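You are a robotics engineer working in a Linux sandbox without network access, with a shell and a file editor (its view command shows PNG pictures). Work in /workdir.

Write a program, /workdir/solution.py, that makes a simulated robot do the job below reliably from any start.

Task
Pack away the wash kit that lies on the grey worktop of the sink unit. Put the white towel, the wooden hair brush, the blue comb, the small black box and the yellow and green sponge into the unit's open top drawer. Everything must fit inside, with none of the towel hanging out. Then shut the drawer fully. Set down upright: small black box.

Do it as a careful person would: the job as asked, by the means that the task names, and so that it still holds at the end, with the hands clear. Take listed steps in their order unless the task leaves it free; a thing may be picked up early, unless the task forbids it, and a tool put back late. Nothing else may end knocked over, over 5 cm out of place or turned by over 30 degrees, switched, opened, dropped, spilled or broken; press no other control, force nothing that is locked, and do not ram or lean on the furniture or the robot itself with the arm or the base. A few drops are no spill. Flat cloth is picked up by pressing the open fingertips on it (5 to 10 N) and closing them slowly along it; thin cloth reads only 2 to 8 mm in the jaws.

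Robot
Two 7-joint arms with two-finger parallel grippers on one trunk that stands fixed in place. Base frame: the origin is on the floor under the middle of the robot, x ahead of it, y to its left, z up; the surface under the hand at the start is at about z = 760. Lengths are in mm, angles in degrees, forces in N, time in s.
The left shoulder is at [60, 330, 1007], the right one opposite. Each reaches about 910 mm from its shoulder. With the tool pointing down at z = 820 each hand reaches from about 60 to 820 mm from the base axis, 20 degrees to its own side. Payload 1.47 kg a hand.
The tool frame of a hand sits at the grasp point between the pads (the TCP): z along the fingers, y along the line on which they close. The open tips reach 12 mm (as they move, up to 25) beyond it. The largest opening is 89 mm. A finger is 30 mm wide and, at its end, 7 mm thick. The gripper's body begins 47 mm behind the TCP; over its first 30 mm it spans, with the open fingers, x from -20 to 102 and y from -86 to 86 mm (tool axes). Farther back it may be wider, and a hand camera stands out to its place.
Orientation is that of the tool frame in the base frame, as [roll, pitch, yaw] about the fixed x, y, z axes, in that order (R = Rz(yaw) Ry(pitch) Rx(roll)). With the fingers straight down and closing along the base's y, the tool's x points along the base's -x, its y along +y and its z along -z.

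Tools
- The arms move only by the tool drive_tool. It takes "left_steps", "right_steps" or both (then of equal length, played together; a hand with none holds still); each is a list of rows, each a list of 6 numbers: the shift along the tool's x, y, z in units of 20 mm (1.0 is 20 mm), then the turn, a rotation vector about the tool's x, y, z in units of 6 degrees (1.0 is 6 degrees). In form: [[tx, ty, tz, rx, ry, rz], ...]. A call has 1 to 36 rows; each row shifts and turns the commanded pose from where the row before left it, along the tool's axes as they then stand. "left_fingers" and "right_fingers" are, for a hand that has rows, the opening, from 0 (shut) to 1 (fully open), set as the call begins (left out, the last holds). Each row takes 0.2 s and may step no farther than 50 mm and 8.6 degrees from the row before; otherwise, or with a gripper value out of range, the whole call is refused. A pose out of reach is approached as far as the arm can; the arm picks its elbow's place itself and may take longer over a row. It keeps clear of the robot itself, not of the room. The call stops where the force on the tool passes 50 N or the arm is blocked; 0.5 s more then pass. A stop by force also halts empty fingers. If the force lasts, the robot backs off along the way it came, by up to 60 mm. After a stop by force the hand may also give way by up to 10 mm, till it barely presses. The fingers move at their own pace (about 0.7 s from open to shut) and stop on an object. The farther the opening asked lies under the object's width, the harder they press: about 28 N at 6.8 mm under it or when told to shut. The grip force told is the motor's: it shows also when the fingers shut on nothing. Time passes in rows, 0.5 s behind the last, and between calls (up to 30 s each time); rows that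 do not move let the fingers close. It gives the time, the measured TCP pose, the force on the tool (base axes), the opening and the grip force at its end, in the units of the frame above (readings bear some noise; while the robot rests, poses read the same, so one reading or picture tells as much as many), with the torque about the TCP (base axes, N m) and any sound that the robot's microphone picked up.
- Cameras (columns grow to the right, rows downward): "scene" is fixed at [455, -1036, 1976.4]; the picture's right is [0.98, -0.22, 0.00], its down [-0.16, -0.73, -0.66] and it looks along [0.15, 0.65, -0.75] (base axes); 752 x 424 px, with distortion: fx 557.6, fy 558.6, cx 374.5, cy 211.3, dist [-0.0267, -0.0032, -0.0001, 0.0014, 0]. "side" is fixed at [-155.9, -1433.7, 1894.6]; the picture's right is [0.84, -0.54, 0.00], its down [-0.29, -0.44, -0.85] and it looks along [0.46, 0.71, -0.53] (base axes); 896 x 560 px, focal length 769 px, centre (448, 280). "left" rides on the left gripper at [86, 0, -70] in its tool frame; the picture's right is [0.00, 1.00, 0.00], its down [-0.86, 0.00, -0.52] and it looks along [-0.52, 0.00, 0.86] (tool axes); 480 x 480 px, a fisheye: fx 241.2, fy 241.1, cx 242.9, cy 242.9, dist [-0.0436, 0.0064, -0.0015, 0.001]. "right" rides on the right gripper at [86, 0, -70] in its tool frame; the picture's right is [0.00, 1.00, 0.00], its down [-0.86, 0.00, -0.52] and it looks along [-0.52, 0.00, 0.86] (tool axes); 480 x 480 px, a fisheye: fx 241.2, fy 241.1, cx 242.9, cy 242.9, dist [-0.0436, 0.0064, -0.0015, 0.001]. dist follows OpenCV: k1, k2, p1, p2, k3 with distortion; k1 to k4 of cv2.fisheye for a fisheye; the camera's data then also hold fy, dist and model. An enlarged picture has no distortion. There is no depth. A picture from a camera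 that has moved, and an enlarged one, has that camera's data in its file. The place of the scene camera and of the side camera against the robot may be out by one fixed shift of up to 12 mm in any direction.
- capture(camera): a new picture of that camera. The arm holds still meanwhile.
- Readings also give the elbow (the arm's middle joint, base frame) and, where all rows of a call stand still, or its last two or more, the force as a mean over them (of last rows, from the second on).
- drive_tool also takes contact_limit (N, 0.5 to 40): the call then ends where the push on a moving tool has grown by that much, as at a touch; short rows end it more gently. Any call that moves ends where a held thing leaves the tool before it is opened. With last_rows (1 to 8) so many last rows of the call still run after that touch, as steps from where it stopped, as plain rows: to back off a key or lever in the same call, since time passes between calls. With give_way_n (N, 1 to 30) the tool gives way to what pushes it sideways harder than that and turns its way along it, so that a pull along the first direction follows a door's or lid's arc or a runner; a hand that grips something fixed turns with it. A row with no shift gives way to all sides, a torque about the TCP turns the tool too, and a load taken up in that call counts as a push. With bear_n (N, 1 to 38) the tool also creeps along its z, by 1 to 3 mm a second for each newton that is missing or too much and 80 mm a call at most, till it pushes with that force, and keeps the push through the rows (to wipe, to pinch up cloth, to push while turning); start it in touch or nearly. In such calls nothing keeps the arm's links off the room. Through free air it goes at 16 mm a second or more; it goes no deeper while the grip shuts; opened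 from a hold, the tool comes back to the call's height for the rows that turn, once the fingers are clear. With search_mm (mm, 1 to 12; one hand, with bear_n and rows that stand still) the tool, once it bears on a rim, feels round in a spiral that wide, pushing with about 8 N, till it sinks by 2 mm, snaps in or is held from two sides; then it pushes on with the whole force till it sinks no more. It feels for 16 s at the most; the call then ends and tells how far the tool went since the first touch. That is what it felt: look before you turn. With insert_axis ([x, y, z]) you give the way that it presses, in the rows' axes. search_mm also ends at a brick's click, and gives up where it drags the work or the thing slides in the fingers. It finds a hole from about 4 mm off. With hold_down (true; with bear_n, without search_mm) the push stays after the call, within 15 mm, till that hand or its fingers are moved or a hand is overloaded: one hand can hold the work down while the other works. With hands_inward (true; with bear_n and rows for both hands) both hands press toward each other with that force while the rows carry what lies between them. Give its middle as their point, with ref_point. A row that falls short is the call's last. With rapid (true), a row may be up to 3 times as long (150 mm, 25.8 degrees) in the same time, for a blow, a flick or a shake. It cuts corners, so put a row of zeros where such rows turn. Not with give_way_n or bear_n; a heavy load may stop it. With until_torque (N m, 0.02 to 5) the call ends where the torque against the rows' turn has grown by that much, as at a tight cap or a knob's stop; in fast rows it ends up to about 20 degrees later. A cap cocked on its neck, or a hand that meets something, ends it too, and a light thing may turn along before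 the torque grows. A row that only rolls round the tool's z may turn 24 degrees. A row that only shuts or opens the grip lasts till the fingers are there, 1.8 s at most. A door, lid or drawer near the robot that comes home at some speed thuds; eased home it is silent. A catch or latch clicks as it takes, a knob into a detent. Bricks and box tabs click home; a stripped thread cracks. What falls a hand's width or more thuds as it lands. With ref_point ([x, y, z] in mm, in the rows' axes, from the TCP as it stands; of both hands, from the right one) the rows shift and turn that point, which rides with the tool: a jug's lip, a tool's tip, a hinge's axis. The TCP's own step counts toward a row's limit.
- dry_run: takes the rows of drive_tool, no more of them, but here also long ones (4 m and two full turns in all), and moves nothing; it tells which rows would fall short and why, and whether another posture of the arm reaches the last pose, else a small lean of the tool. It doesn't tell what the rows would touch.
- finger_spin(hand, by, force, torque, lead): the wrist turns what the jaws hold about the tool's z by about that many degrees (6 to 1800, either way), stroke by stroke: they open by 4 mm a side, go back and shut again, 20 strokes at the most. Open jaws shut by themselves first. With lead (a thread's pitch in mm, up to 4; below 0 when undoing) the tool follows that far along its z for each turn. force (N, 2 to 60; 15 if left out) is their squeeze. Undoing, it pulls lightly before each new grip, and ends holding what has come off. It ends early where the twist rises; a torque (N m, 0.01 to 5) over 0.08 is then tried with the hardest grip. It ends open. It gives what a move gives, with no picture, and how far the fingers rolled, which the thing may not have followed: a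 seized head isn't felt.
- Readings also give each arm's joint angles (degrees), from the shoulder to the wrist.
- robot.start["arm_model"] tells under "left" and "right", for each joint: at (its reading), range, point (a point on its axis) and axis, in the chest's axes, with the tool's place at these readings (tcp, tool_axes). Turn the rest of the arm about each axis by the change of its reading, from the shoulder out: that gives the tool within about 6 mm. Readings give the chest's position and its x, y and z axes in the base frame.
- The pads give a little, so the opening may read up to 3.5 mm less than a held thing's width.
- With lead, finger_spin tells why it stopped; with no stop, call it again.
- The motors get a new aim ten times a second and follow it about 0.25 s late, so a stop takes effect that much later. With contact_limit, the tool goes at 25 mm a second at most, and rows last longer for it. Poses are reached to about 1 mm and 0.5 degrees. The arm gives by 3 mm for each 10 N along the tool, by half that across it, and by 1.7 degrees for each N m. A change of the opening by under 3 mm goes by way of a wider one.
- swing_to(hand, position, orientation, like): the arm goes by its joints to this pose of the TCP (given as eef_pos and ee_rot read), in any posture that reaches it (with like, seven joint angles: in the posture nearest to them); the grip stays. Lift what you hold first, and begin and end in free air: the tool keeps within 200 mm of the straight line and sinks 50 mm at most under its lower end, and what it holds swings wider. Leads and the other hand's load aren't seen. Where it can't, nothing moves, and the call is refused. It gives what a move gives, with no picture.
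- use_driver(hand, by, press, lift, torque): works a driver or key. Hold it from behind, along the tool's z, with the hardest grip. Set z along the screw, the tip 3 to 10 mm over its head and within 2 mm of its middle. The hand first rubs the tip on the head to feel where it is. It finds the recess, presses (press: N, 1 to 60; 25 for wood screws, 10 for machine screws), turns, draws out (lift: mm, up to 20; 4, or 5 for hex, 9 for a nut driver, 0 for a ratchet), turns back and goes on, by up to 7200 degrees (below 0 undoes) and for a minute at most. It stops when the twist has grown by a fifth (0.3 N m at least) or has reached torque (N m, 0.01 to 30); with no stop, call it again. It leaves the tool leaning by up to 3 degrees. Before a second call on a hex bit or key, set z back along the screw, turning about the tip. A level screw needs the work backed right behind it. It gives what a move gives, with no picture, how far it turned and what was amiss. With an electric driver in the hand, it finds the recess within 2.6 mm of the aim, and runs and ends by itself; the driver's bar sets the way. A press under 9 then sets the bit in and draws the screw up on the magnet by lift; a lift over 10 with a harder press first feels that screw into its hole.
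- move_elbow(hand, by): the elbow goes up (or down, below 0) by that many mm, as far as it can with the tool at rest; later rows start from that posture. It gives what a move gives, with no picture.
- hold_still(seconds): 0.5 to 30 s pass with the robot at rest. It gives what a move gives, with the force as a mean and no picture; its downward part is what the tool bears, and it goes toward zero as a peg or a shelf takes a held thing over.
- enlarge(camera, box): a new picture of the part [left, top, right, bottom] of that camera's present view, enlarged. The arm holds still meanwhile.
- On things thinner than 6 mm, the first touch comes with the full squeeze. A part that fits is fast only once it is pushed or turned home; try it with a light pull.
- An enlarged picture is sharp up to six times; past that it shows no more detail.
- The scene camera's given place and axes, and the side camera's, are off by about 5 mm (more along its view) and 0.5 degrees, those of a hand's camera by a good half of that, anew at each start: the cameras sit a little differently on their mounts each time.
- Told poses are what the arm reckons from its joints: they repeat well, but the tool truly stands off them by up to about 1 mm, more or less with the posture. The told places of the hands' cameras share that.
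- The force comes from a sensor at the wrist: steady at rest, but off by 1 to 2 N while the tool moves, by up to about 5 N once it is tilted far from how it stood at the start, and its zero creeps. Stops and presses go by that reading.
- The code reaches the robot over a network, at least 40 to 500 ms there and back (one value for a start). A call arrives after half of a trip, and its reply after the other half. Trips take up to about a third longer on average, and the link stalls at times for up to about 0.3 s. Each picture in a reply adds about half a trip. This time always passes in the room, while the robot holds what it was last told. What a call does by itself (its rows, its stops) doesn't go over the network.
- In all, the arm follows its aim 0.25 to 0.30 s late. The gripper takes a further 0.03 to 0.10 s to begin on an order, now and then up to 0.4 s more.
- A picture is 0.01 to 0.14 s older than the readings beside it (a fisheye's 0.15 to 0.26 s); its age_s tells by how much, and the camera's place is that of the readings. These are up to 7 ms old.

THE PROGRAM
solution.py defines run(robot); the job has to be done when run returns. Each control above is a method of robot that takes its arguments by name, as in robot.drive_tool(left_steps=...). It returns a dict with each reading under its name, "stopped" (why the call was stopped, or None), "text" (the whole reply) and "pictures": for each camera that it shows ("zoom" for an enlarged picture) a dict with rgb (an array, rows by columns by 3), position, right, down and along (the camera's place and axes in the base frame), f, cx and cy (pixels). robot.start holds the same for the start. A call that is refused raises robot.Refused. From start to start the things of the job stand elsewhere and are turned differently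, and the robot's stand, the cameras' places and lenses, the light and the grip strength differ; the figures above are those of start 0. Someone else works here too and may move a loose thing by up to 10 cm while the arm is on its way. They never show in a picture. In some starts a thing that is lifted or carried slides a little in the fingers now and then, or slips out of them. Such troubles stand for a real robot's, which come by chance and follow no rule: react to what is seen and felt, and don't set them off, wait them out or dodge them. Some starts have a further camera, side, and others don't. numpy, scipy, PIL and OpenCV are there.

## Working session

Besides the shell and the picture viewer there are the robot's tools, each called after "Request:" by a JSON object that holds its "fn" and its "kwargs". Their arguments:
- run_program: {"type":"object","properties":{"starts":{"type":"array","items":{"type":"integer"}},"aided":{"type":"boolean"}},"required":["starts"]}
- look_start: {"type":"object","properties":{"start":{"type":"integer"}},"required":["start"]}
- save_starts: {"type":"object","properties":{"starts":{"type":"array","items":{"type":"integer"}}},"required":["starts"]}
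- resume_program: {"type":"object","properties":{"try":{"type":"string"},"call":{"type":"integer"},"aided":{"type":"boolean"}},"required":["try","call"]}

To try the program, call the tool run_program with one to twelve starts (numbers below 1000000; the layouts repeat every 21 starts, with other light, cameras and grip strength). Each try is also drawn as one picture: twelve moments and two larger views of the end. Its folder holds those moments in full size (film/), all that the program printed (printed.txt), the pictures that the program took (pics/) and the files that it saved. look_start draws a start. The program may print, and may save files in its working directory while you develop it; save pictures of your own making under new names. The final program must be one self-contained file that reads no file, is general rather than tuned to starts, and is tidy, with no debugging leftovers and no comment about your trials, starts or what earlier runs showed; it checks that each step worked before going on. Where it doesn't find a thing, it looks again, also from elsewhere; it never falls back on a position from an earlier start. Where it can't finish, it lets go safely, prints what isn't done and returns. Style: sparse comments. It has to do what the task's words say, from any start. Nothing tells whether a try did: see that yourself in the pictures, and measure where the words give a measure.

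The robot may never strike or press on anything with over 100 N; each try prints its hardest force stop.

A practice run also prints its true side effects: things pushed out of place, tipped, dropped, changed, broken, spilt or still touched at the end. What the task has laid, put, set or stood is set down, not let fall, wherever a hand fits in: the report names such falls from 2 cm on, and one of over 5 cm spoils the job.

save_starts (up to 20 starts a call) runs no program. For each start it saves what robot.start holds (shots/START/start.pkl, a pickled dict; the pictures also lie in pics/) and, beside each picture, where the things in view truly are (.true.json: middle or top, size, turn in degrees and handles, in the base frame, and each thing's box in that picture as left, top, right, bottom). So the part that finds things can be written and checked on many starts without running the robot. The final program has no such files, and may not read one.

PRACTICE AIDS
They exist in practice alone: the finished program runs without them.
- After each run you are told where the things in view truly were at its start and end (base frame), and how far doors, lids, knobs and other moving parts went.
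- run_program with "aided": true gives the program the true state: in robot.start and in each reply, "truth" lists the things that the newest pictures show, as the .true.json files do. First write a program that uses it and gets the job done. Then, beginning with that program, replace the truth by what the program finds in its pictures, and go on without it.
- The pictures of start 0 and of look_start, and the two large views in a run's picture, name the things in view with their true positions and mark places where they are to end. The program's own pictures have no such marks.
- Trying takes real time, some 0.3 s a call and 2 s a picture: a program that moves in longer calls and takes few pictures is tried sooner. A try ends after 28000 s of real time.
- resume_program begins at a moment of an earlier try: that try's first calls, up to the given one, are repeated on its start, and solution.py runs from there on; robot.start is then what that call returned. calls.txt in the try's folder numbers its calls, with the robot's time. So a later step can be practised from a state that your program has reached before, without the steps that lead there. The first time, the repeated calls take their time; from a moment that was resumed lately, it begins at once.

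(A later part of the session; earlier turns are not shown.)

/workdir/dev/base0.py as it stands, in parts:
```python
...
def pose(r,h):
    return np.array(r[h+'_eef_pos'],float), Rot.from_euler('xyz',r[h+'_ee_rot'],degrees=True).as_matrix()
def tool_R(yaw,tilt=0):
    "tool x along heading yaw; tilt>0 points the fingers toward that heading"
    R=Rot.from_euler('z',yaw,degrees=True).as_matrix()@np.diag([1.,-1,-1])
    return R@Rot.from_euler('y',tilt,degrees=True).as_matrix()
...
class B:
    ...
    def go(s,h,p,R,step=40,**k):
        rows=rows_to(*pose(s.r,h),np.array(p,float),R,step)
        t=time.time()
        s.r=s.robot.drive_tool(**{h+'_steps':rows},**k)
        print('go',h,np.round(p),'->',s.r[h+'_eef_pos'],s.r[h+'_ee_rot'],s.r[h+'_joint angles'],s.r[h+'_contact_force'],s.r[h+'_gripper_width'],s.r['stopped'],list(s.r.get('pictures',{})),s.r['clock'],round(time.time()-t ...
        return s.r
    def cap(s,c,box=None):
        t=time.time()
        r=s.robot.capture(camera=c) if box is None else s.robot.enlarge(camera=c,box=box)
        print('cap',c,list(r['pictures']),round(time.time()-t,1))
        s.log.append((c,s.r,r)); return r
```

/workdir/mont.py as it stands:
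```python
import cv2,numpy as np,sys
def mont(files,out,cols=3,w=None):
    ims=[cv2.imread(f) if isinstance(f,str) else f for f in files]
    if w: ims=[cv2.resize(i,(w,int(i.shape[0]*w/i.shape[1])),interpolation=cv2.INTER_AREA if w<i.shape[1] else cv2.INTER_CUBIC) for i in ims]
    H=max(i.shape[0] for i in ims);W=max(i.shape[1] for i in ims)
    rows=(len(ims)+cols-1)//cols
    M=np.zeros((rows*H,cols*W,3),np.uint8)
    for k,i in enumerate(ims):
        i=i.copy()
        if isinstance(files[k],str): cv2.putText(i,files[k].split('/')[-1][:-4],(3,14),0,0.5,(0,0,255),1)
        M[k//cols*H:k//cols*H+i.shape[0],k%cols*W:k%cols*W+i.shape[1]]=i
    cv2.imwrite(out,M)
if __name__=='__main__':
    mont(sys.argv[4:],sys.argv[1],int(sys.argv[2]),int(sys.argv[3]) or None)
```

View /workdir/pics/a.png

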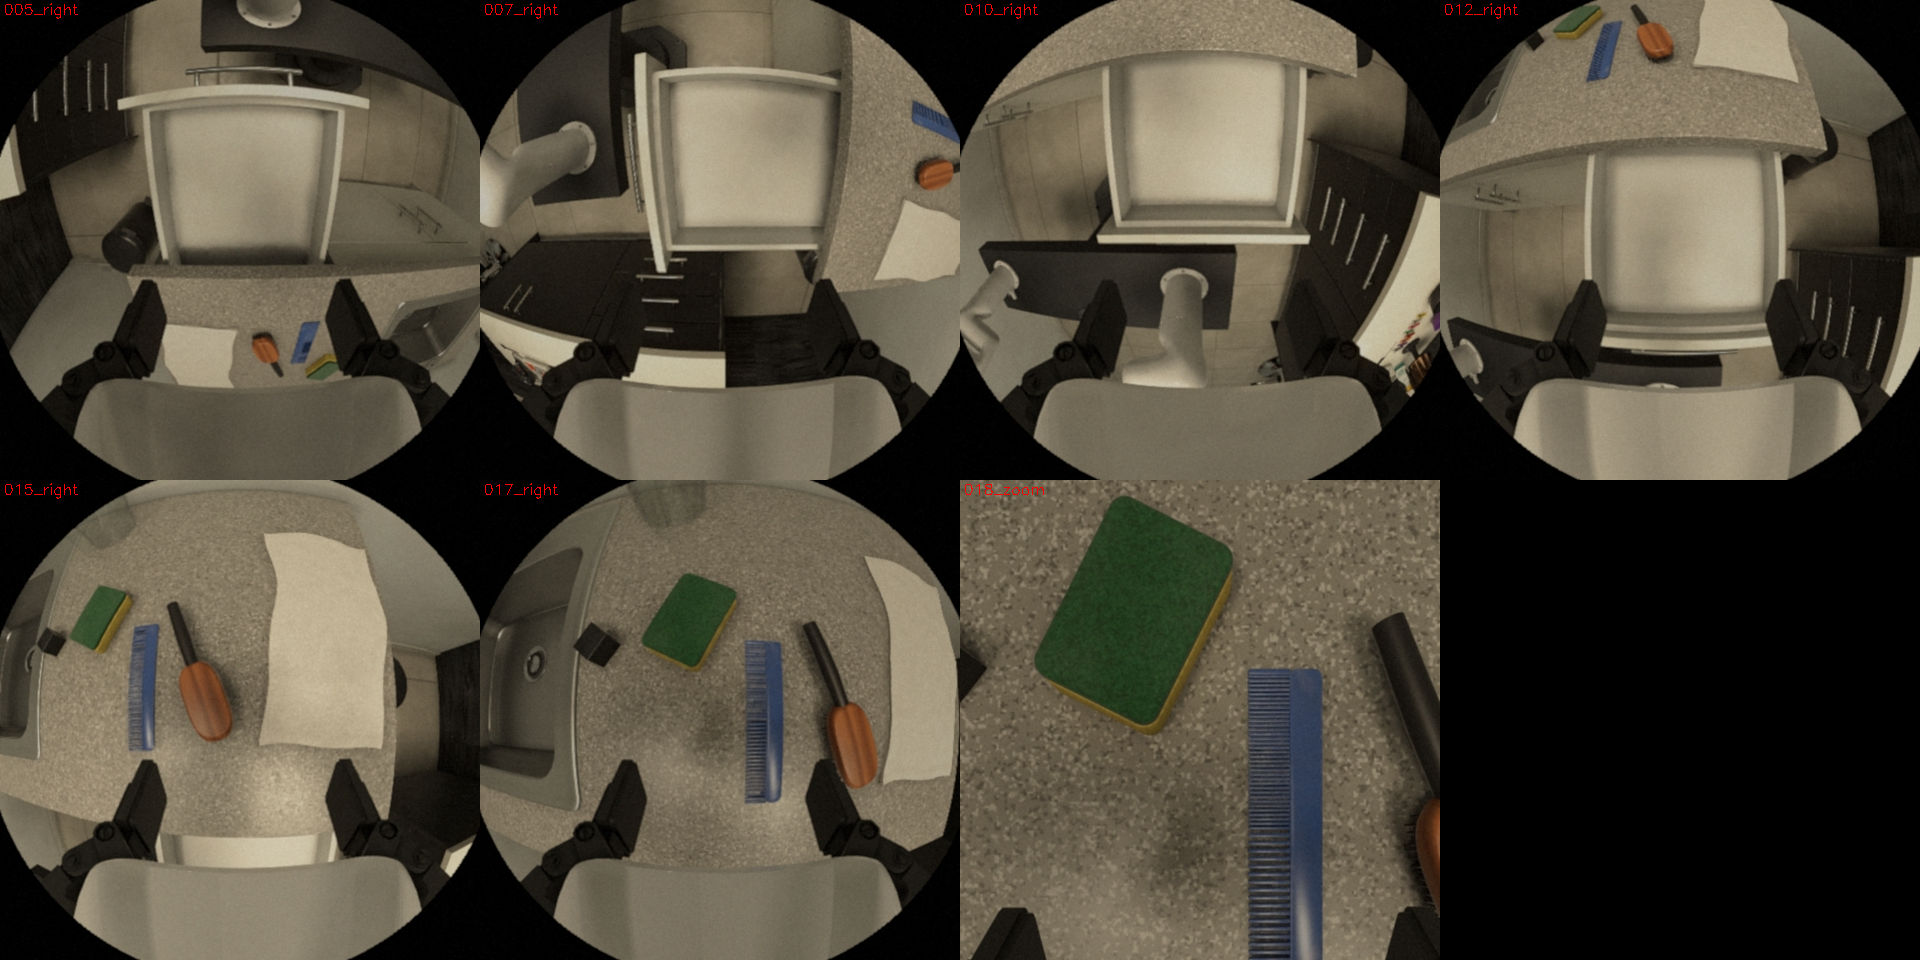

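View /workdir/pics/b.png

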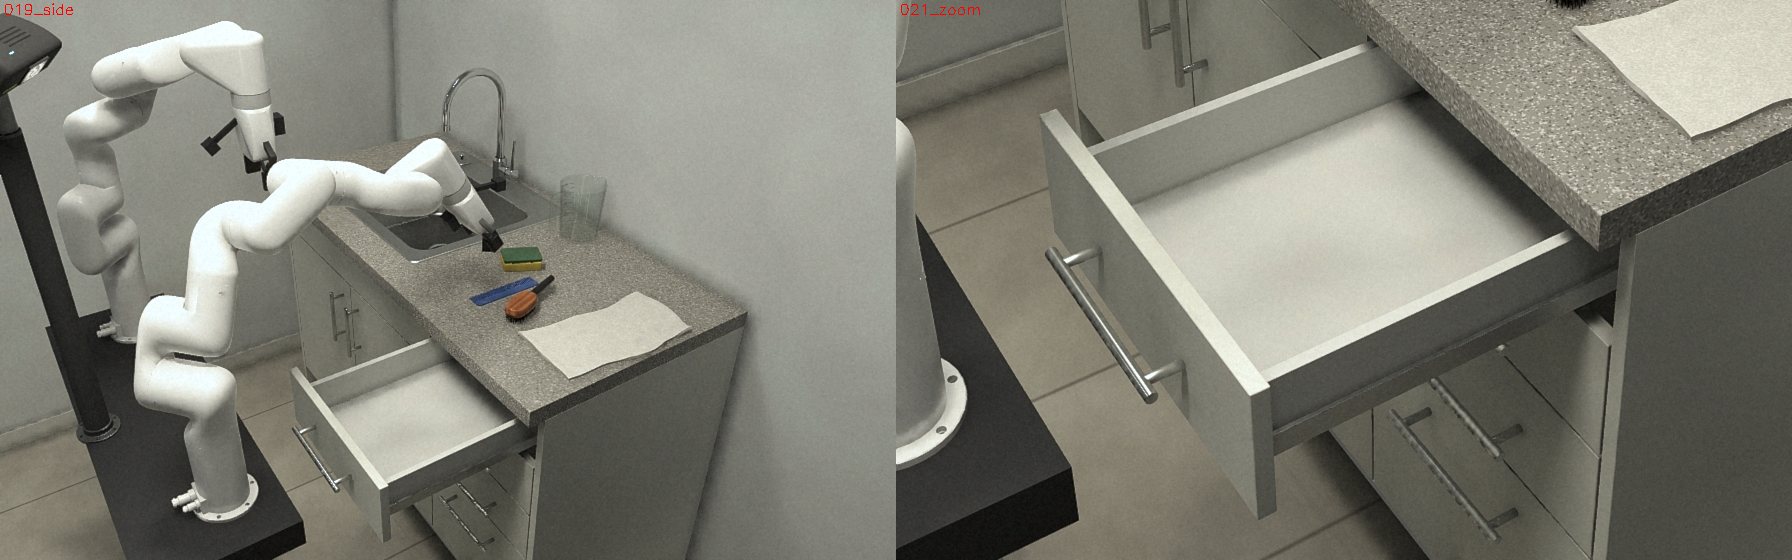

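```bash
cd /workdir; cat > dev/camlib.py <<'E'
import numpy as np, cv2, json, pickle, glob
from scipy.ndimage import map_coordinates, gaussian_filter
class Cam:
    def __init__(s,p):
        s.rgb=np.asarray(p['rgb']); s.o=np.array(p['position'],float)
        s.A=np.array([p['right'],p['down'],p['along']],float)
        s.f=np.array([p['f'],p.get('fy',p['f'])],float); s.c=np.array([p['cx'],p['cy']],float)
        s.model=p.get('model'); s.k=np.array(p.get('dist',[0]*5),float)
    def project(s,P):
        q=(np.asarray(P,float)-s.o)@s.A.T
        x,y,z=q[...,0],q[...,1],q[...,2];k=s.k
        if s.model=='fisheye':
            r=np.hypot(x,y)+1e-9; t=np.arctan2(r,z); t2=t*t
            g=t*(1+t2*(k[0]+t2*(k[1]+t2*(k[2]+t2*k[3]))))/r
            a,b=x*g,y*g; ok=t<1.15
        else:
            zz=np.maximum(z,1); a,b=x/zz,y/zz; r2=a*a+b*b; ok=(z>1)&(r2<1.6)
            if s.model:
                g=1+r2*(k[0]+r2*(k[1]+r2*k[4]))
                a,b=a*g+2*k[2]*a*b+k[3]*(r2+2*a*a),b*g+k[2]*(r2+2*b*b)+2*k[3]*a*b
        px=np.stack([a,b],-1)*s.f+s.c
        h,w=s.rgb.shape[:2]
        return px, ok&(px[...,0]>1)&(px[...,0]<w-2)&(px[...,1]>1)&(px[...,1]<h-2)
    def ray(s,px):
        n=(np.asarray(px,float)-s.c)/s.f
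        n=n.reshape(-1,1,2)
        if s.model=='fisheye': n=cv2.fisheye.undistortPoints(n,np.eye(3),s.k)
        elif s.model: n=cv2.undistortPoints(n,np.eye(3),s.k)
        d=np.c_[n.reshape(-1,2),np.ones(len(n))]@s.A
        return d/np.linalg.norm(d,axis=1)[:,None]
def load(f):
    p=json.load(open(f[:-4]+'.json')); p['rgb']=cv2.imread(f)[:,:,::-1].copy(); return p
def truth(i):
    T={}
    for f in sorted(glob.glob(f'/workdir/shots/{i}/pics/*.true.json')):
        for t in json.load(open(f))['things']: T[t['name']]=t
    return T
def frame(i):
    d=truth(i)['top wash unit drawer']; a=-np.array(d['axis'][:2]); a/=np.linalg.norm(a)
    M=np.array([[a[0],-a[1],0],[a[1],a[0],0],[0,0,1]])
    h=np.array(d['handles'][0][:2]+[0.])
    if abs(a[0]-a[1])<.01: h=np.array([360.7,-176.8,0]) if abs(h[0]-361)<1 else h
    return h,M
def tri(cams,pxs):
    A=np.zeros((3,3));b=np.zeros(3)
    for c,p in zip(cams,pxs):
        d=c.ray([p])[0]; N=np.eye(3)-np.outer(d,d); A+=N;b+=N@c.o
    return np.linalg.solve(A,b)
E
cat > dev/ortho.py <<'E'
from camlib import *
import sys
# median ortho view over all starts, unit frame
z=float(sys.argv[1]); u=np.arange(-60,1100,1.5); v=np.arange(-350,1150,1.5)
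U,V=np.meshgrid(u,v[::-1]); P=np.stack([U,V,np.full_like(U,z)],-1)
acc=np.zeros(U.shape);n=np.zeros(U.shape)
for i in range(40):
    s=pickle.load(open(f'../shots/{i}/start.pkl','rb')); h,M=frame(i)
    for c in ('scene','side'):
        if c not in s['pictures']: continue
        cam=Cam(s['pictures'][c]); px,ok=cam.project(P@M.T+h)
        g=cv2.remap(cam.rgb.mean(2).astype(np.float32),px[...,0].astype(np.float32),px[...,1].astype(np.float32),cv2.INTER_LINEAR)
        acc+=g*ok;n+=ok
im=cv2.cvtColor(np.clip(acc/np.maximum(n,1)*1.2,0,255).astype(np.uint8),cv2.COLOR_GRAY2BGR)
for a in range(0,1100,100):
    x=int((a+60)/1.5); cv2.line(im,(x,0),(x,8),(0,0,255)); cv2.putText(im,str(a),(x,20),0,.4,(0,0,255))
for a in range(-300,1150,100):
    y=int((v[-1]-a)/1.5); cv2.line(im,(0,y),(8,y),(0,0,255)); cv2.putText(im,str(a),(10,y),0,.4,(0,0,255))
    for b in range(0,1100,100): cv2.circle(im,(int((b+60)/1.5),y),1,(0,0,255),-1)
cv2.imwrite('../pics/a.png',im)
E
cd dev; python3 ortho.py 910
```

```text
(no output)
```

View /workdir/pics/a.png

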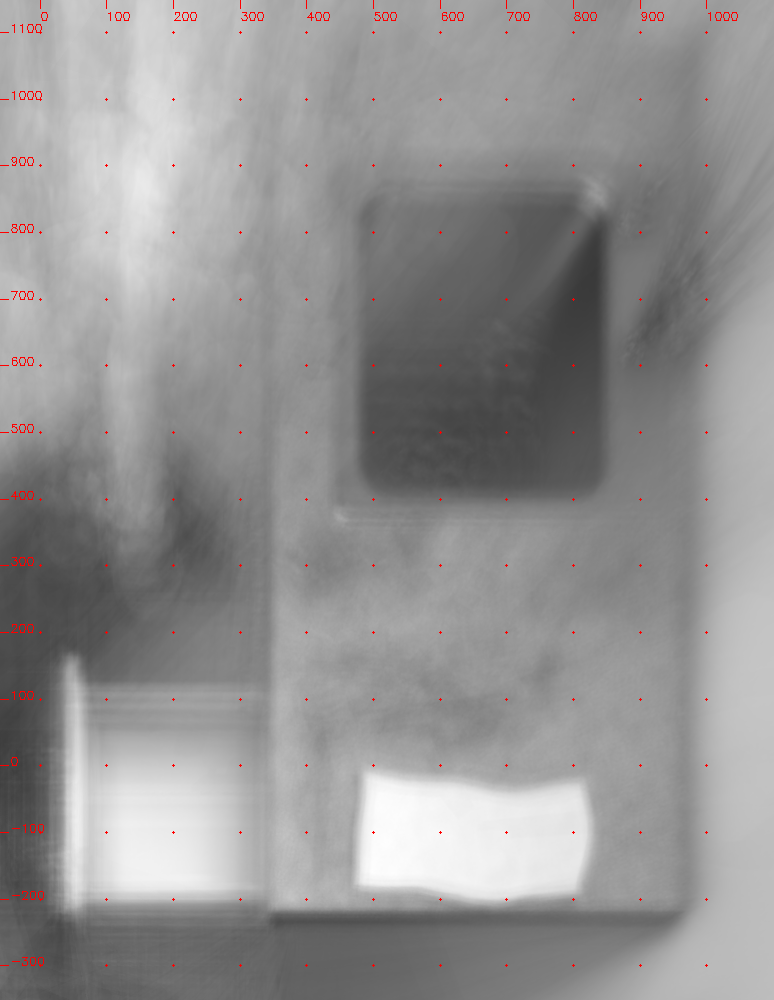

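```bash
cd /workdir/dev; cat > fitdim.py <<'E'
from camlib import *
from scipy.optimize import least_squares
import sys; sys.path.append('..')
from mont import mont
N=dict(uf0=33,uf1=52,wf=198,zf=867,wi=155,wo=171,zs=840,ui=68,uw=350,vr=-220,zt=872,us=445,vs=368,ub0=478,ub1=850,vb0=402,vb1=865,uh=0)
names=list(N)
def edges(x):
    g=dict(zip(names,x)); e=[]
    class D: pass
    d=D(); d.__dict__=g
    e+=[((d.uf0,-d.wf+5,d.zf),(d.uf0,d.wf-5,d.zf)),((d.uf1,-d.wf+5,d.zf),(d.uf1,d.wf-5,d.zf))]
    for s in(-1,1):
        e+=[((d.uf0+3,s*d.wf,d.zf),(d.uf1-3,s*d.wf,d.zf)),((90,s*d.wi,d.zs),(320,s*d.wi,d.zs)),((90,s*d.wo,d.zs),(320,s*d.wo,d.zs))]
    e+=[((d.ui,-140,d.zs),(d.ui,140,d.zs)),((d.uw,-200,910),(d.uw,600,910)),((d.uw,-150,d.zt),(d.uw,600,d.zt)),((360,d.vr,910),(900,d.vr,910))]
    e+=[((d.us,400,911),(d.us,800,911)),((480,d.vs,911),(800,d.vs,911)),((d.ub0,450,911),(d.ub0,800,911)),((520,d.vb0,911),(800,d.vb0,911)),((d.ub1,450,911),(d.ub1,800,911))]
    return np.array(e,float)
pics=[]
for i in range(40):
    s=pickle.load(open(f'../shots/{i}/start.pkl','rb')); h,M=frame(i)
    for c in('left','right'): pics.append((Cam(s['pictures'][c]),h,M))
h,M=frame(0)
for n in (5,7,10,12,15,17): pics.append((Cam(load(f'../runs/003_start0/pics/{n:03d}_right.png')),h,M))
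t=np.linspace(0,1,14)[None,:,None]
def pts(x):
    e=edges(x); return (e[:,:1]*(1-t)+e[:,1:]*t).reshape(-1,3), np.repeat(e[:,1]-e[:,0],14,0)
x=np.array(list(N.values()),float)
off=np.zeros((len(pics),3))
for it,rad in enumerate((4,3,2.5,2,2)):
    P,D=pts(x); D/=np.linalg.norm(D,axis=1)[:,None]; obs=[]
    for k,(c,h,M) in enumerate(pics):
        px,ok=c.project((P+off[k])@M.T+h); p2,_=c.project((P+off[k]+D)@M.T+h); d=p2-px; d/=np.linalg.norm(d,axis=1)[:,None]; n=d[:,::-1]*[1,-1]
        ok&=(px[:,1]<275)|((abs(px[:,0]-243)<75)&(px[:,1]<375))
        g=gaussian_filter(np.log(c.rgb.mean(2)+10),0.6); s=np.arange(-rad-.5,rad+.6,.25)
        pr=0
        for a in(-2,0,2):
            q=px[:,None]+n[:,None]*s[None,:,None]+a*d[:,None]; pr=pr+map_coordinates(g,[q[...,1],q[...,0]],order=3,mode='nearest')/3
        gr=np.abs(pr[:,4:]-pr[:,:-4]); j=gr.argmax(1); ok&=(gr.max(1)>.05)&(j>0)&(j<gr.shape[1]-1)
        obs.append((np.where(ok)[0],px+n*s[2:-2][j][:,None],n))
    def res(y):
        P,_=pts(y[:len(x)]); o=y[len(x):].reshape(-1,3); r=[]
        for k,(c,h,M) in enumerate(pics):
            i,q,n=obs[k]; r.append(((c.project((P[i]+o[k])@M.T+h)[0]-q[i])*n[i]).sum(1))
        return np.r_[np.concatenate(r),o.ravel()/2.0,(y[:len(x)]-list(N.values()))/50]
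    sol=least_squares(res,np.r_[x,off.ravel()],loss='soft_l1',f_scale=.4,max_nfev=6); x=sol.x[:len(x)]; off=sol.x[len(x):].reshape(-1,3)
    print(dict(zip(names,np.round(x,1).tolist())),np.median(abs(sol.fun)),off.mean(0).round(1),off.std(0).round(1))
ims=[]
for k in(-6,-5,-4,-3,-1,3):
    c,h,M=pics[k]; im=cv2.resize(c.rgb[:,:,::-1],None,fx=2,fy=2,interpolation=cv2.INTER_CUBIC)[:640]; px,ok=c.project((pts(x)[0]+off[k])@M.T+h)
    for p in px[ok]: cv2.circle(im,tuple(np.round(p*2+.5).astype(int)),1,(0,0,255),-1)
    ims.append(im)
mont(ims[:4],'../pics/a.png',2)
E
time python3 fitdim.py
```

```text
{'uf0': 36.4, 'uf1': 54.7, 'wf': 198.9, 'zf': 865.8, 'wi': 156.6, 'wo': 168.5, 'zs': 836.0, 'ui': 67.1, 'uw': 345.5, 'vr': -219.1, 'zt': 872.1, 'us': 439.6, 'vs': 363.6, 'ub0': 474.6, 'ub1': 845.4, 'vb0': 398.8, 'vb1': 865.0, 'uh': 0.0} 0.4101686827259563 [-0.1 -0.3 -0.4] [1.9 2.3 1.8]
{'uf0': 36.8, 'uf1': 55.0, 'wf': 199.0, 'zf': 865.5, 'wi': 155.8, 'wo': 168.4, 'zs': 834.9, 'ui': 67.1, 'uw': 345.7, 'vr': -218.9, 'zt': 872.0, 'us': 437.2, 'vs': 363.5, 'ub0': 474.3, 'ub1': 842.7, 'vb0': 398.7, 'vb1': 865.0, 'uh': 0.0} 0.2885969373837447 [-0.2 -0.3 -0.4] [2.2 2.4 2.9]
{'uf0': 36.9, 'uf1': 55.1, 'wf': 198.9, 'zf': 865.5, 'wi': 155.2, 'wo': 168.3, 'zs': 834.3, 'ui': 67.1, 'uw': 345.8, 'vr': -219.2, 'zt': 872.0, 'us': 436.8, 'vs': 363.6, 'ub0': 474.3, 'ub1': 841.4, 'vb0': 398.6, 'vb1': 865.0, 'uh': 0.0} 0.26605313035793765 [-0.2 -0.2 -0.5] [2.2 2.5 3. ]
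{'uf0': 37.0, 'uf1': 55.1, 'wf': 198.5, 'zf': 866.0, 'wi': 154.8, 'wo': 167.9, 'zs': 834.7, 'ui': 67.1, 'uw': 345.6, 'vr': -219.2, 'zt': 872.0, 'us': 436.6, 'vs': 363.0, 'ub0': 474.2, 'ub1': 840.8, 'vb0': 398.1, 'vb1': 865.0, 'uh': -0.0} 0.2560473883963549 [-0.2  0.1 -0.4] [2.3 2.6 3. ]
{'uf0': 37.0, 'uf1': 55.1, 'wf': 198.5, 'zf': 866.0, 'wi': 154.8, 'wo': 167.9, 'zs': 834.7, 'ui': 67.1, 'uw': 345.6, 'vr': -219.2, 'zt': 872.0, 'us': 436.5, 'vs': 362.9, 'ub0': 474.2, 'ub1': 840.6, 'vb0': 398.1, 'vb1': 865.0, 'uh': 0.0} 0.25255148375999525 [-0.1  0.1 -0.4] [2.3 2.6 3. ]
real	0m50.183s
user	0m53.671s
sys	0m1.039s
```

View /workdir/pics/a.png

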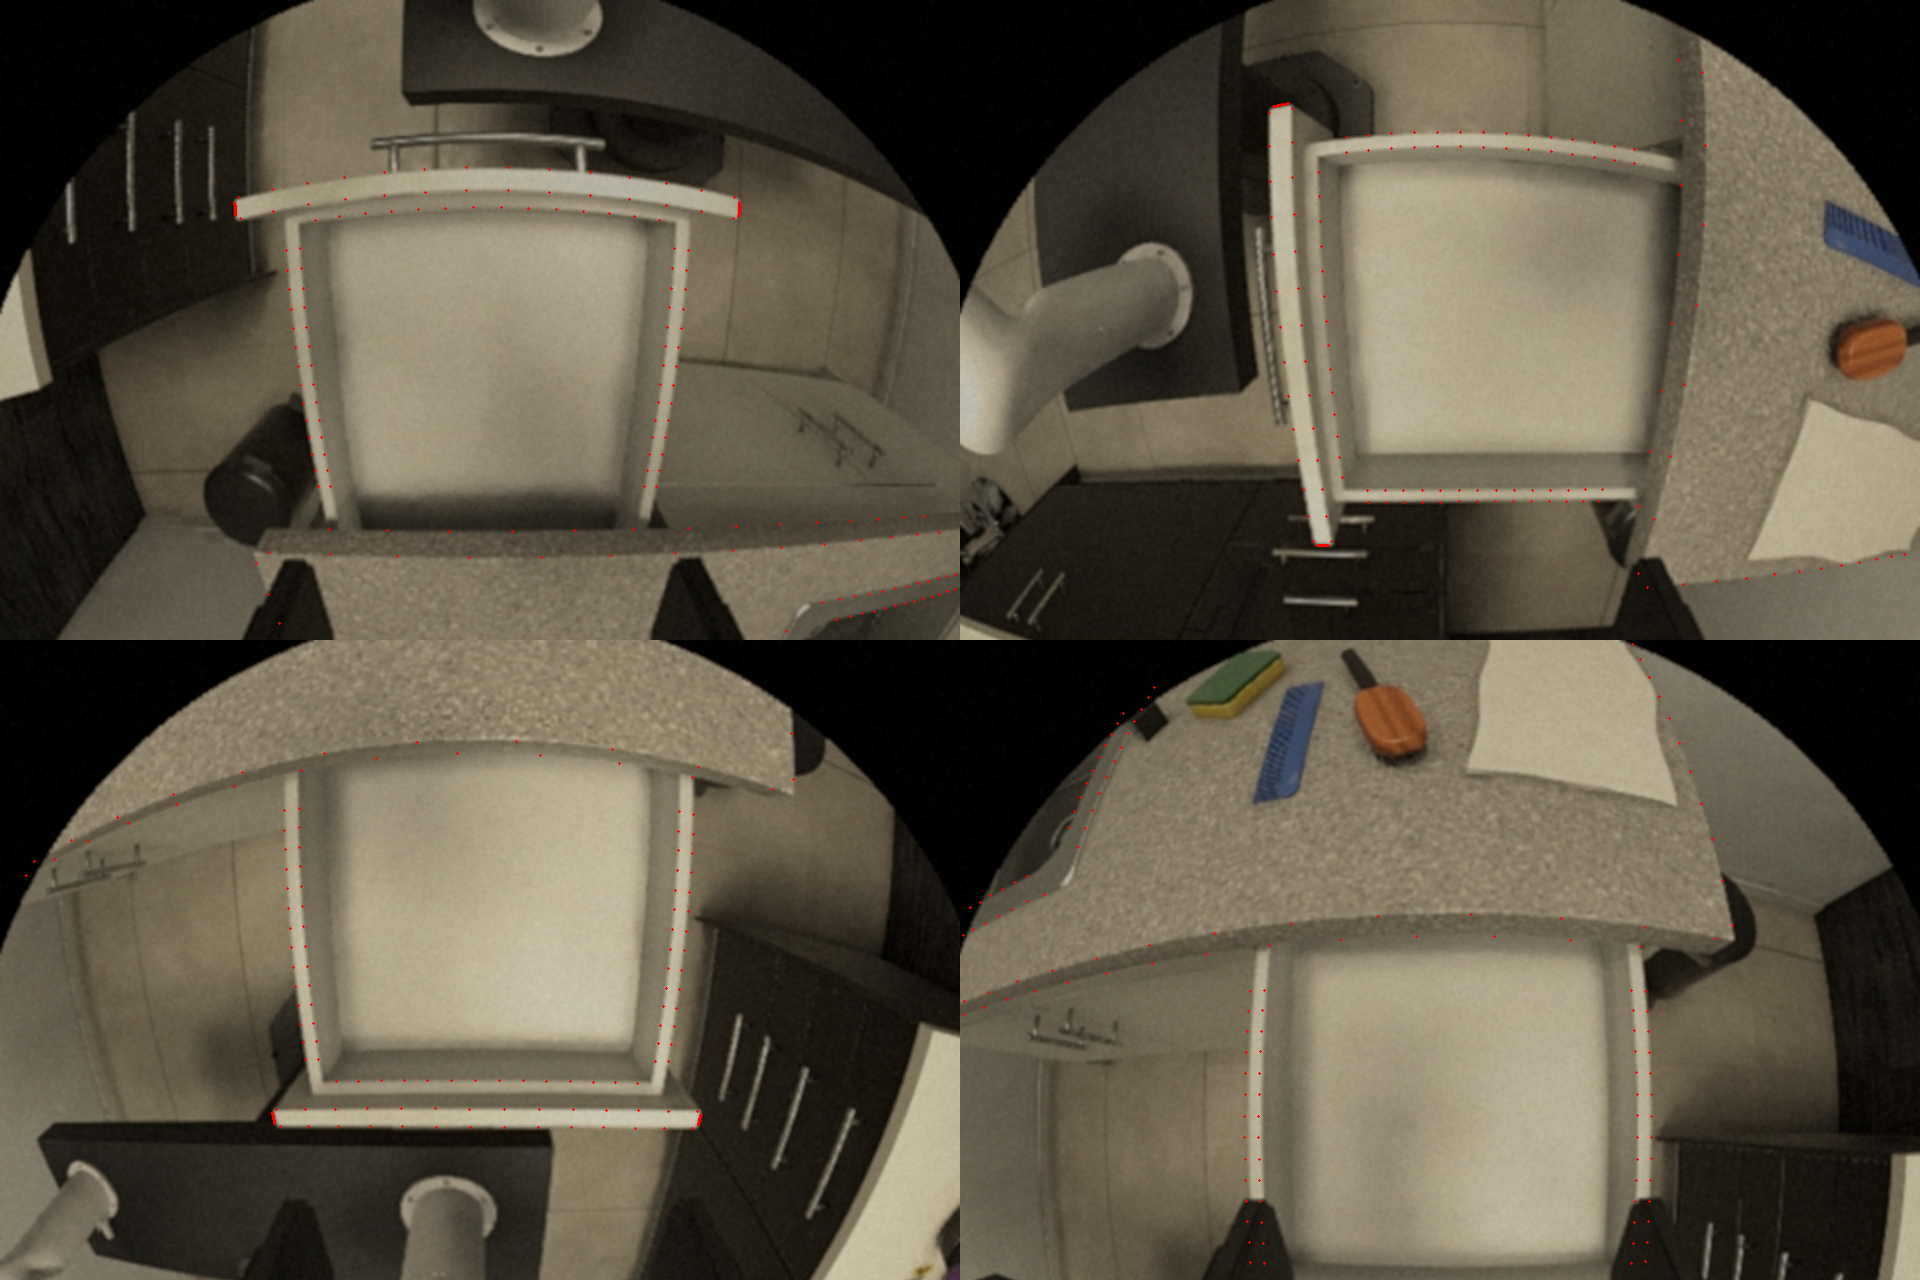

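```bash
cd /workdir; cat dev/base0.py > solution.py; cat >> solution.py <<'E'
def run(robot):
    b=B(robot)
    c=robot.start['pictures']['side']
    def shot():
        p,R=pose(b.r,'right'); m=p-R[:,2]*100-c['position']
        x=c['cx']+c['f']*(m@c['right'])/(m@c['along']); y=c['cy']+c['f']*(m@c['down'])/(m@c['along'])
        b.cap('side',[int(x-128),int(y-80),int(x+128),int(y+80)])
    P=np.array([560,-420,1100.]); v=P-c['position']; v/=np.linalg.norm(v)
    z=np.array([0,0,-1.]); z-=v*(z@v); z/=np.linalg.norm(z)
    R=np.c_[np.cross(v,z),v,z]
    if R[0,0]<0: R=np.c_[-R[:,0],-R[:,1],z]
    b.go('right',[400,-380,1150],tool_R(90))
    b.go('right',[450,-380,1150],tool_R(0))
    b.go('right',P,R); shot()
    R2=np.c_[v,np.cross(z,v),z]
    b.go('right',P,R2); shot()
    for g in (0.65,0.35,0):
        b.r=robot.drive_tool(right_steps=[[0]*6],right_fingers=g); print(g,b.r['right_gripper_width'],b.r['clock']); shot()
    b.go('right',[640,-400,1000],tool_R(0))
    for g in (0,0.15,0.3,0.45,0.6,0.8,1):
        b.go('right',[640,-400,945],tool_R(0),right_fingers=g)
        r=b.go('right',[640,-400,915],tool_R(0),step=3,contact_limit=3)
        r=robot.hold_still(seconds=0.5); b.r=r
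        print('TOUCH',g,r['right_gripper_width'],r['right_eef_pos'],r['right_contact_force'])
    b.go('right',[640,-400,1000],tool_R(0))
    pickle.dump(b.log,open('log.pkl','wb'))
E
```

```text
(no output)
```

Request:
{"fn": "run_program", "kwargs": {"starts": [0]}}

```text
start 0: the program ran to its end; ended at 51 s after 35 calls; force stops 0; side effects: none; picture: runs/004_start0/film.png
truly, at the start (base frame, mm): white neck towel middle [874.0, -497.0, 913.0], its own corners [[707.0, -394.0, 920.0], [699.0, -569.0, 913.0], [1031.0, -585.0, 920.0], [1039.0, -411.0, 913.0]], 100% lying open; top wash unit drawer inside top [541.0, -380.0, 760.0], turned -90.0 degrees; wooden hair brush middle [802.0, -318.0, 928.0], turned -159.0 degrees; comb middle [786.0, -240.0, 912.0], turned 180.0 degrees; sponge middle [892.0, -163.0, 926.0]; small black box middle [871.0, -57.0, 930.0], turned -128.0 degrees; top wash unit drawer middle [476.0, -380.0, 780.0], slid to 350.0 (shut 0.0, open 475.0)
truly, at the end (base frame, mm): white neck towel middle [874.0, -497.0, 913.0], its own corners [[707.0, -394.0, 920.0], [699.0, -569.0, 913.0], [1031.0, -585.0, 920.0], [1039.0, -411.0, 913.0]], 100% lying open; top wash unit drawer inside top [541.0, -380.0, 760.0], turned -90.0 degrees; wooden hair brush middle [802.0, -318.0, 928.0], turned -159.0 degrees; comb middle [786.0, -240.0, 912.0], turned 180.0 degrees; sponge middle [892.0, -163.0, 926.0]; small black box middle [871.0, -57.0, 930.0], turned -128.0 degrees; top wash unit drawer middle [476.0, -380.0, 780.0], slid to 350.0 (shut 0.0, open 475.0); second wash unit drawer middle [826.0, -380.0, 636.0], slid to 0.0 (shut 0.0, open 475.0)
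truly, parts that move: top wash unit drawer slides from 0 (shut) to 475 (open) mm: 350 at the start, 350 to 350 on the way, 350 at the end; second wash unit drawer slides from 0 (shut) to 475 (open) mm: 0 at the start, 0 to 0 on the way, 0 at the end
 91.2, 9.2, 65.8, -13.0] [0.1, 0.0, 0.5] 26.8 stopped in row 5 (right hand): the force on the tool changed by as much as was asked; the commanded pose now lies on the row's line, as far along as the tool got [] 30.4 2.2
TOUCH 0.3 26.8 [639.9, -400.2, 935.3] [0.0, 0.2, 0.2]
go right [ 640 -400  945] -> [639.8, -399.7, 944.6] [-179.6, 0.0, -0.3] [9.7, 24.3, -20.6, 90.2, 9.5, 67.3, -12.6] [-0.1, 0.0, -0.1] 40.0 None [] 32.5 1.3
go right [ 640 -400  915] -> [640.5, -399.3, 934.4] [179.9, 0.1, -0.2] [9.9, 24.9, -20.5, 91.1, 9.2, 65.8, -12.4] [-0.2, 0.4, 0.7] 40.0 stopped in row 6 (right hand): the force on the tool changed by as much as was asked; the commanded pose now lies on the row's line, as far along as the tool got [] 34.4 2.5
TOUCH 0.45 40.0 [640.5, -399.3, 934.4] [-0.2, 0.3, 0.3]
go right [ 640 -400  945] -> [639.3, -401.3, 944.3] [179.9, 0.1, 0.3] [9.7, 24.3, -20.5, 90.2, 8.9, 67.2, -13.0] [-0.1, 0.2, 0.0] 52.8 None [] 36.4 2.1
go right [ 640 -400  915] -> [639.9, -400.3, 932.6] [180.0, 0.1, 0.3] [9.6, 24.9, -20.3, 91.4, 9.1, 65.5, -13.0] [-0.5, 0.2, 0.9] 52.8 stopped in row 6 (right hand): the force on the tool changed by as much as was asked; the commanded pose now lies on the row's line, as far along as the tool got [] 38.3 2.7
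TOUCH 0.6 52.8 [640.0, -400.3, 932.6] [-0.3, 0.4, 0.3]
go right [ 640 -400  945] -> [639.9, -400.2, 944.7] [-179.6, -0.1, -0.2] [9.4, 24.2, -20.3, 90.2, 9.3, 67.2, -12.7] [-0.2, 0.5, 0.0] 70.8 None [] 40.9 1.8
go right [ 640 -400  915] -> [640.2, -400.0, 928.6] [180.0, 0.1, -0.2] [9.5, 25.1, -20.1, 91.7, 9.2, 65.0, -12.5] [-0.3, 0.2, 0.7] 71.2 stopped in row 8 (right hand): the force on the tool changed by as much as was asked; the commanded pose now lies on the row's line, as far along as the tool got [] 43.1 3.7
TOUCH 0.8 71.2 [640.2, -400.0, 928.6] [-0.3, 0.3, 0.4]
go right [ 640 -400  945] -> [639.4, -399.8, 944.7] [180.0, 0.1, -0.2] [9.5, 24.2, -20.2, 90.2, 8.8, 67.2, -12.2] [0.0, 0.2, 0.1] 88.8 None [] 45.6 2.2
go right [ 640 -400  915] -> [640.3, -400.0, 922.5] [179.9, -0.2, 0.3] [9.3, 25.1, -19.7, 92.6, 9.2, 63.6, -13.0] [-0.3, 0.0, 0.8] 88.8 stopped in row 9 (right hand): the force on the tool changed by as much as was asked; the commanded pose now lies on the row's line, as far along as the tool got [] 48.2 3.9
TOUCH 1 88.8 [640.3, -399.9, 922.5] [-0.3, 0.2, 0.5]
go right [ 640 -400 1000] -> [640.7, -400.4, 1000.1] [-179.9, 0.3, -0.2] [8.5, 23.3, -19.9, 82.3, 8.0, 76.2, -11.7] [0.0, 0.1, 0.4] 88.8 None [] 50.5 2.1
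```

```bash
cd /workdir/dev; grep -E "TOUCH|^0" ../runs/004_start0/printed.txt; cat > hand.py <<'E'
from camlib import *
from base0 import pose
import sys; sys.path.append('..')
from mont import mont
L=pickle.load(open('../runs/004_start0/log.pkl','rb')); ims=[]
for k,(c,r,cap) in enumerate(L):
    cam=Cam(cap['pictures']['zoom']); p,R=pose(r,'right')
    a=np.arange(-130,130,.5); z=np.arange(-300,50,.5); A,Z=np.meshgrid(a,z)
    P=p+A[...,None]*R[:,0 if k==0 else 1]+Z[...,None]*R[:,2]
    px,ok=cam.project(P); im=cv2.remap(cam.rgb[:,:,::-1],px[...,0].astype('f4'),px[...,1].astype('f4'),cv2.INTER_LINEAR)
    im=(255*(im/255)**.7).astype('u1')
    for i in range(-120,130,20):
        for j in range(-300,50,20): cv2.circle(im,((i+130)*2,(j+300)*2),2 if i==0 or j==0 else 1,(0,0,255),-1)
        if i%40==0: cv2.putText(im,str(i),((i+130)*2-10,695),0,.4,(255,0,0))
    for j in range(-280,50,40): cv2.putText(im,str(j),(0,(j+300)*2),0,.4,(255,0,0))
    ims.append(im)
mont([ims[i] for i in(0,1,2,4)],'../pics/a.png',4)
E
python3 hand.py
```

```text
0.65 58.0 13.2
0.35 30.8 14.5
0 0.0 16.1
TOUCH 0 0.0 [640.7, -399.6, 934.6] [-0.4, -0.1, 0.1]
TOUCH 0.15 14.0 [639.9, -400.1, 935.6] [-0.3, 0.2, 0.2]
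TOUCH 0.3 26.8 [639.9, -400.2, 935.3] [0.0, 0.2, 0.2]
TOUCH 0.45 40.0 [640.5, -399.3, 934.4] [-0.2, 0.3, 0.3]
TOUCH 0.6 52.8 [640.0, -400.3, 932.6] [-0.3, 0.4, 0.3]
TOUCH 0.8 71.2 [640.2, -400.0, 928.6] [-0.3, 0.3, 0.4]
TOUCH 1 88.8 [640.3, -399.9, 922.5] [-0.3, 0.2, 0.5]
```

View /workdir/pics/a.png

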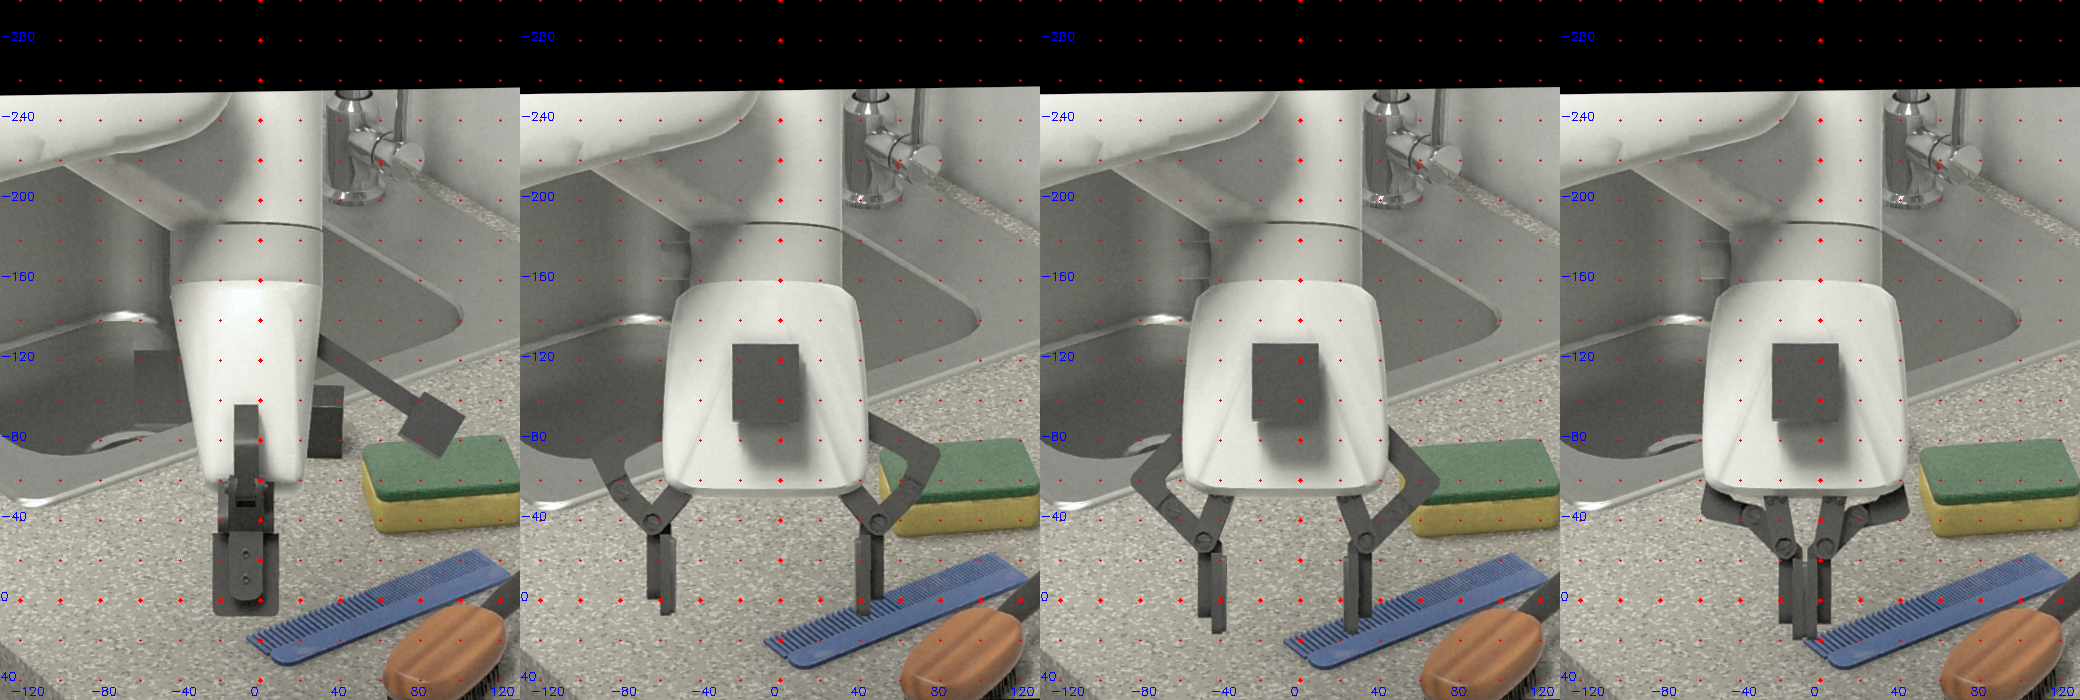

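```bash
cd /workdir; cat dev/base0.py > solution.py; cat >> solution.py <<'E'
def run(robot):
    b=B(robot)
    c=robot.start['pictures']['side']
    def shot(P,w=128):
        m=np.array(P)-c['position']
        x=c['cx']+c['f']*(m@c['right'])/(m@c['along']); y=c['cy']+c['f']*(m@c['down'])/(m@c['along'])
        y=min(y,560-w*.625)
        r=b.cap('side',[int(x-w),int(y-w*.625),int(x+w),int(y+w*.625)])
        print([t for t in r['truth'] if 'towel' in t['name']])
    def still(g,n=2,**k):
        b.r=robot.drive_tool(right_steps=[[0]*6]*n,right_fingers=g,**k); r=b.r
        print('still',g,r['right_eef_pos'],r['right_gripper_width'],r['right_gripper_force'],r['right_contact_force'],r['stopped'],r['clock'])
    b.go('right',[400,-380,1150],tool_R(90))
    b.go('right',[450,-380,1150],tool_R(0))
    b.go('right',[830,-160,1050],tool_R(10,50))
    b.cap('right')
    b.go('right',[735,-480,990],tool_R(0,10),right_fingers=0.7)
    b.go('right',[735,-480,948],tool_R(0,10))
    b.go('right',[735,-480,925],tool_R(0,10),step=3,contact_limit=3)
    still(0.7,3,bear_n=7)
    for g in (0.55,0.4,0.25,0.1,0): still(g,2,bear_n=7)
    still(0,2)
    b.go('right',[735,-480,1000],tool_R(0,10),step=15)
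    shot([800,-480,950]); b.cap('right')
    b.go('right',[700,-440,1270],tool_R(0,10),step=20)
    shot([700,-440,1080],200); b.cap('right')
    b.go('right',[480,-420,1270],tool_R(0,0),step=20)
    b.go('right',[480,-420,1090],tool_R(0,0),step=20)
    shot([480,-420,930],200)
    b.go('right',[420,-420,1000],tool_R(0,0),step=15)
    shot([480,-420,880],160)
    b.go('right',[440,-420,900],tool_R(0,0),step=15)
    shot([480,-420,850],160)
    b.go('right',[460,-420,815],tool_R(0,0),step=15)
    still(0.5)
    b.go('right',[460,-420,950],tool_R(0,0),step=20)
    shot([480,-420,820],128)
    b.go('right',[400,-380,1000],tool_R(0,31),right_fingers=1)
    b.cap('right')
    b.cap('right',[140,100,340,300])
    pickle.dump(b.log,open('log.pkl','wb'))
E
```

```text
(no output)
```

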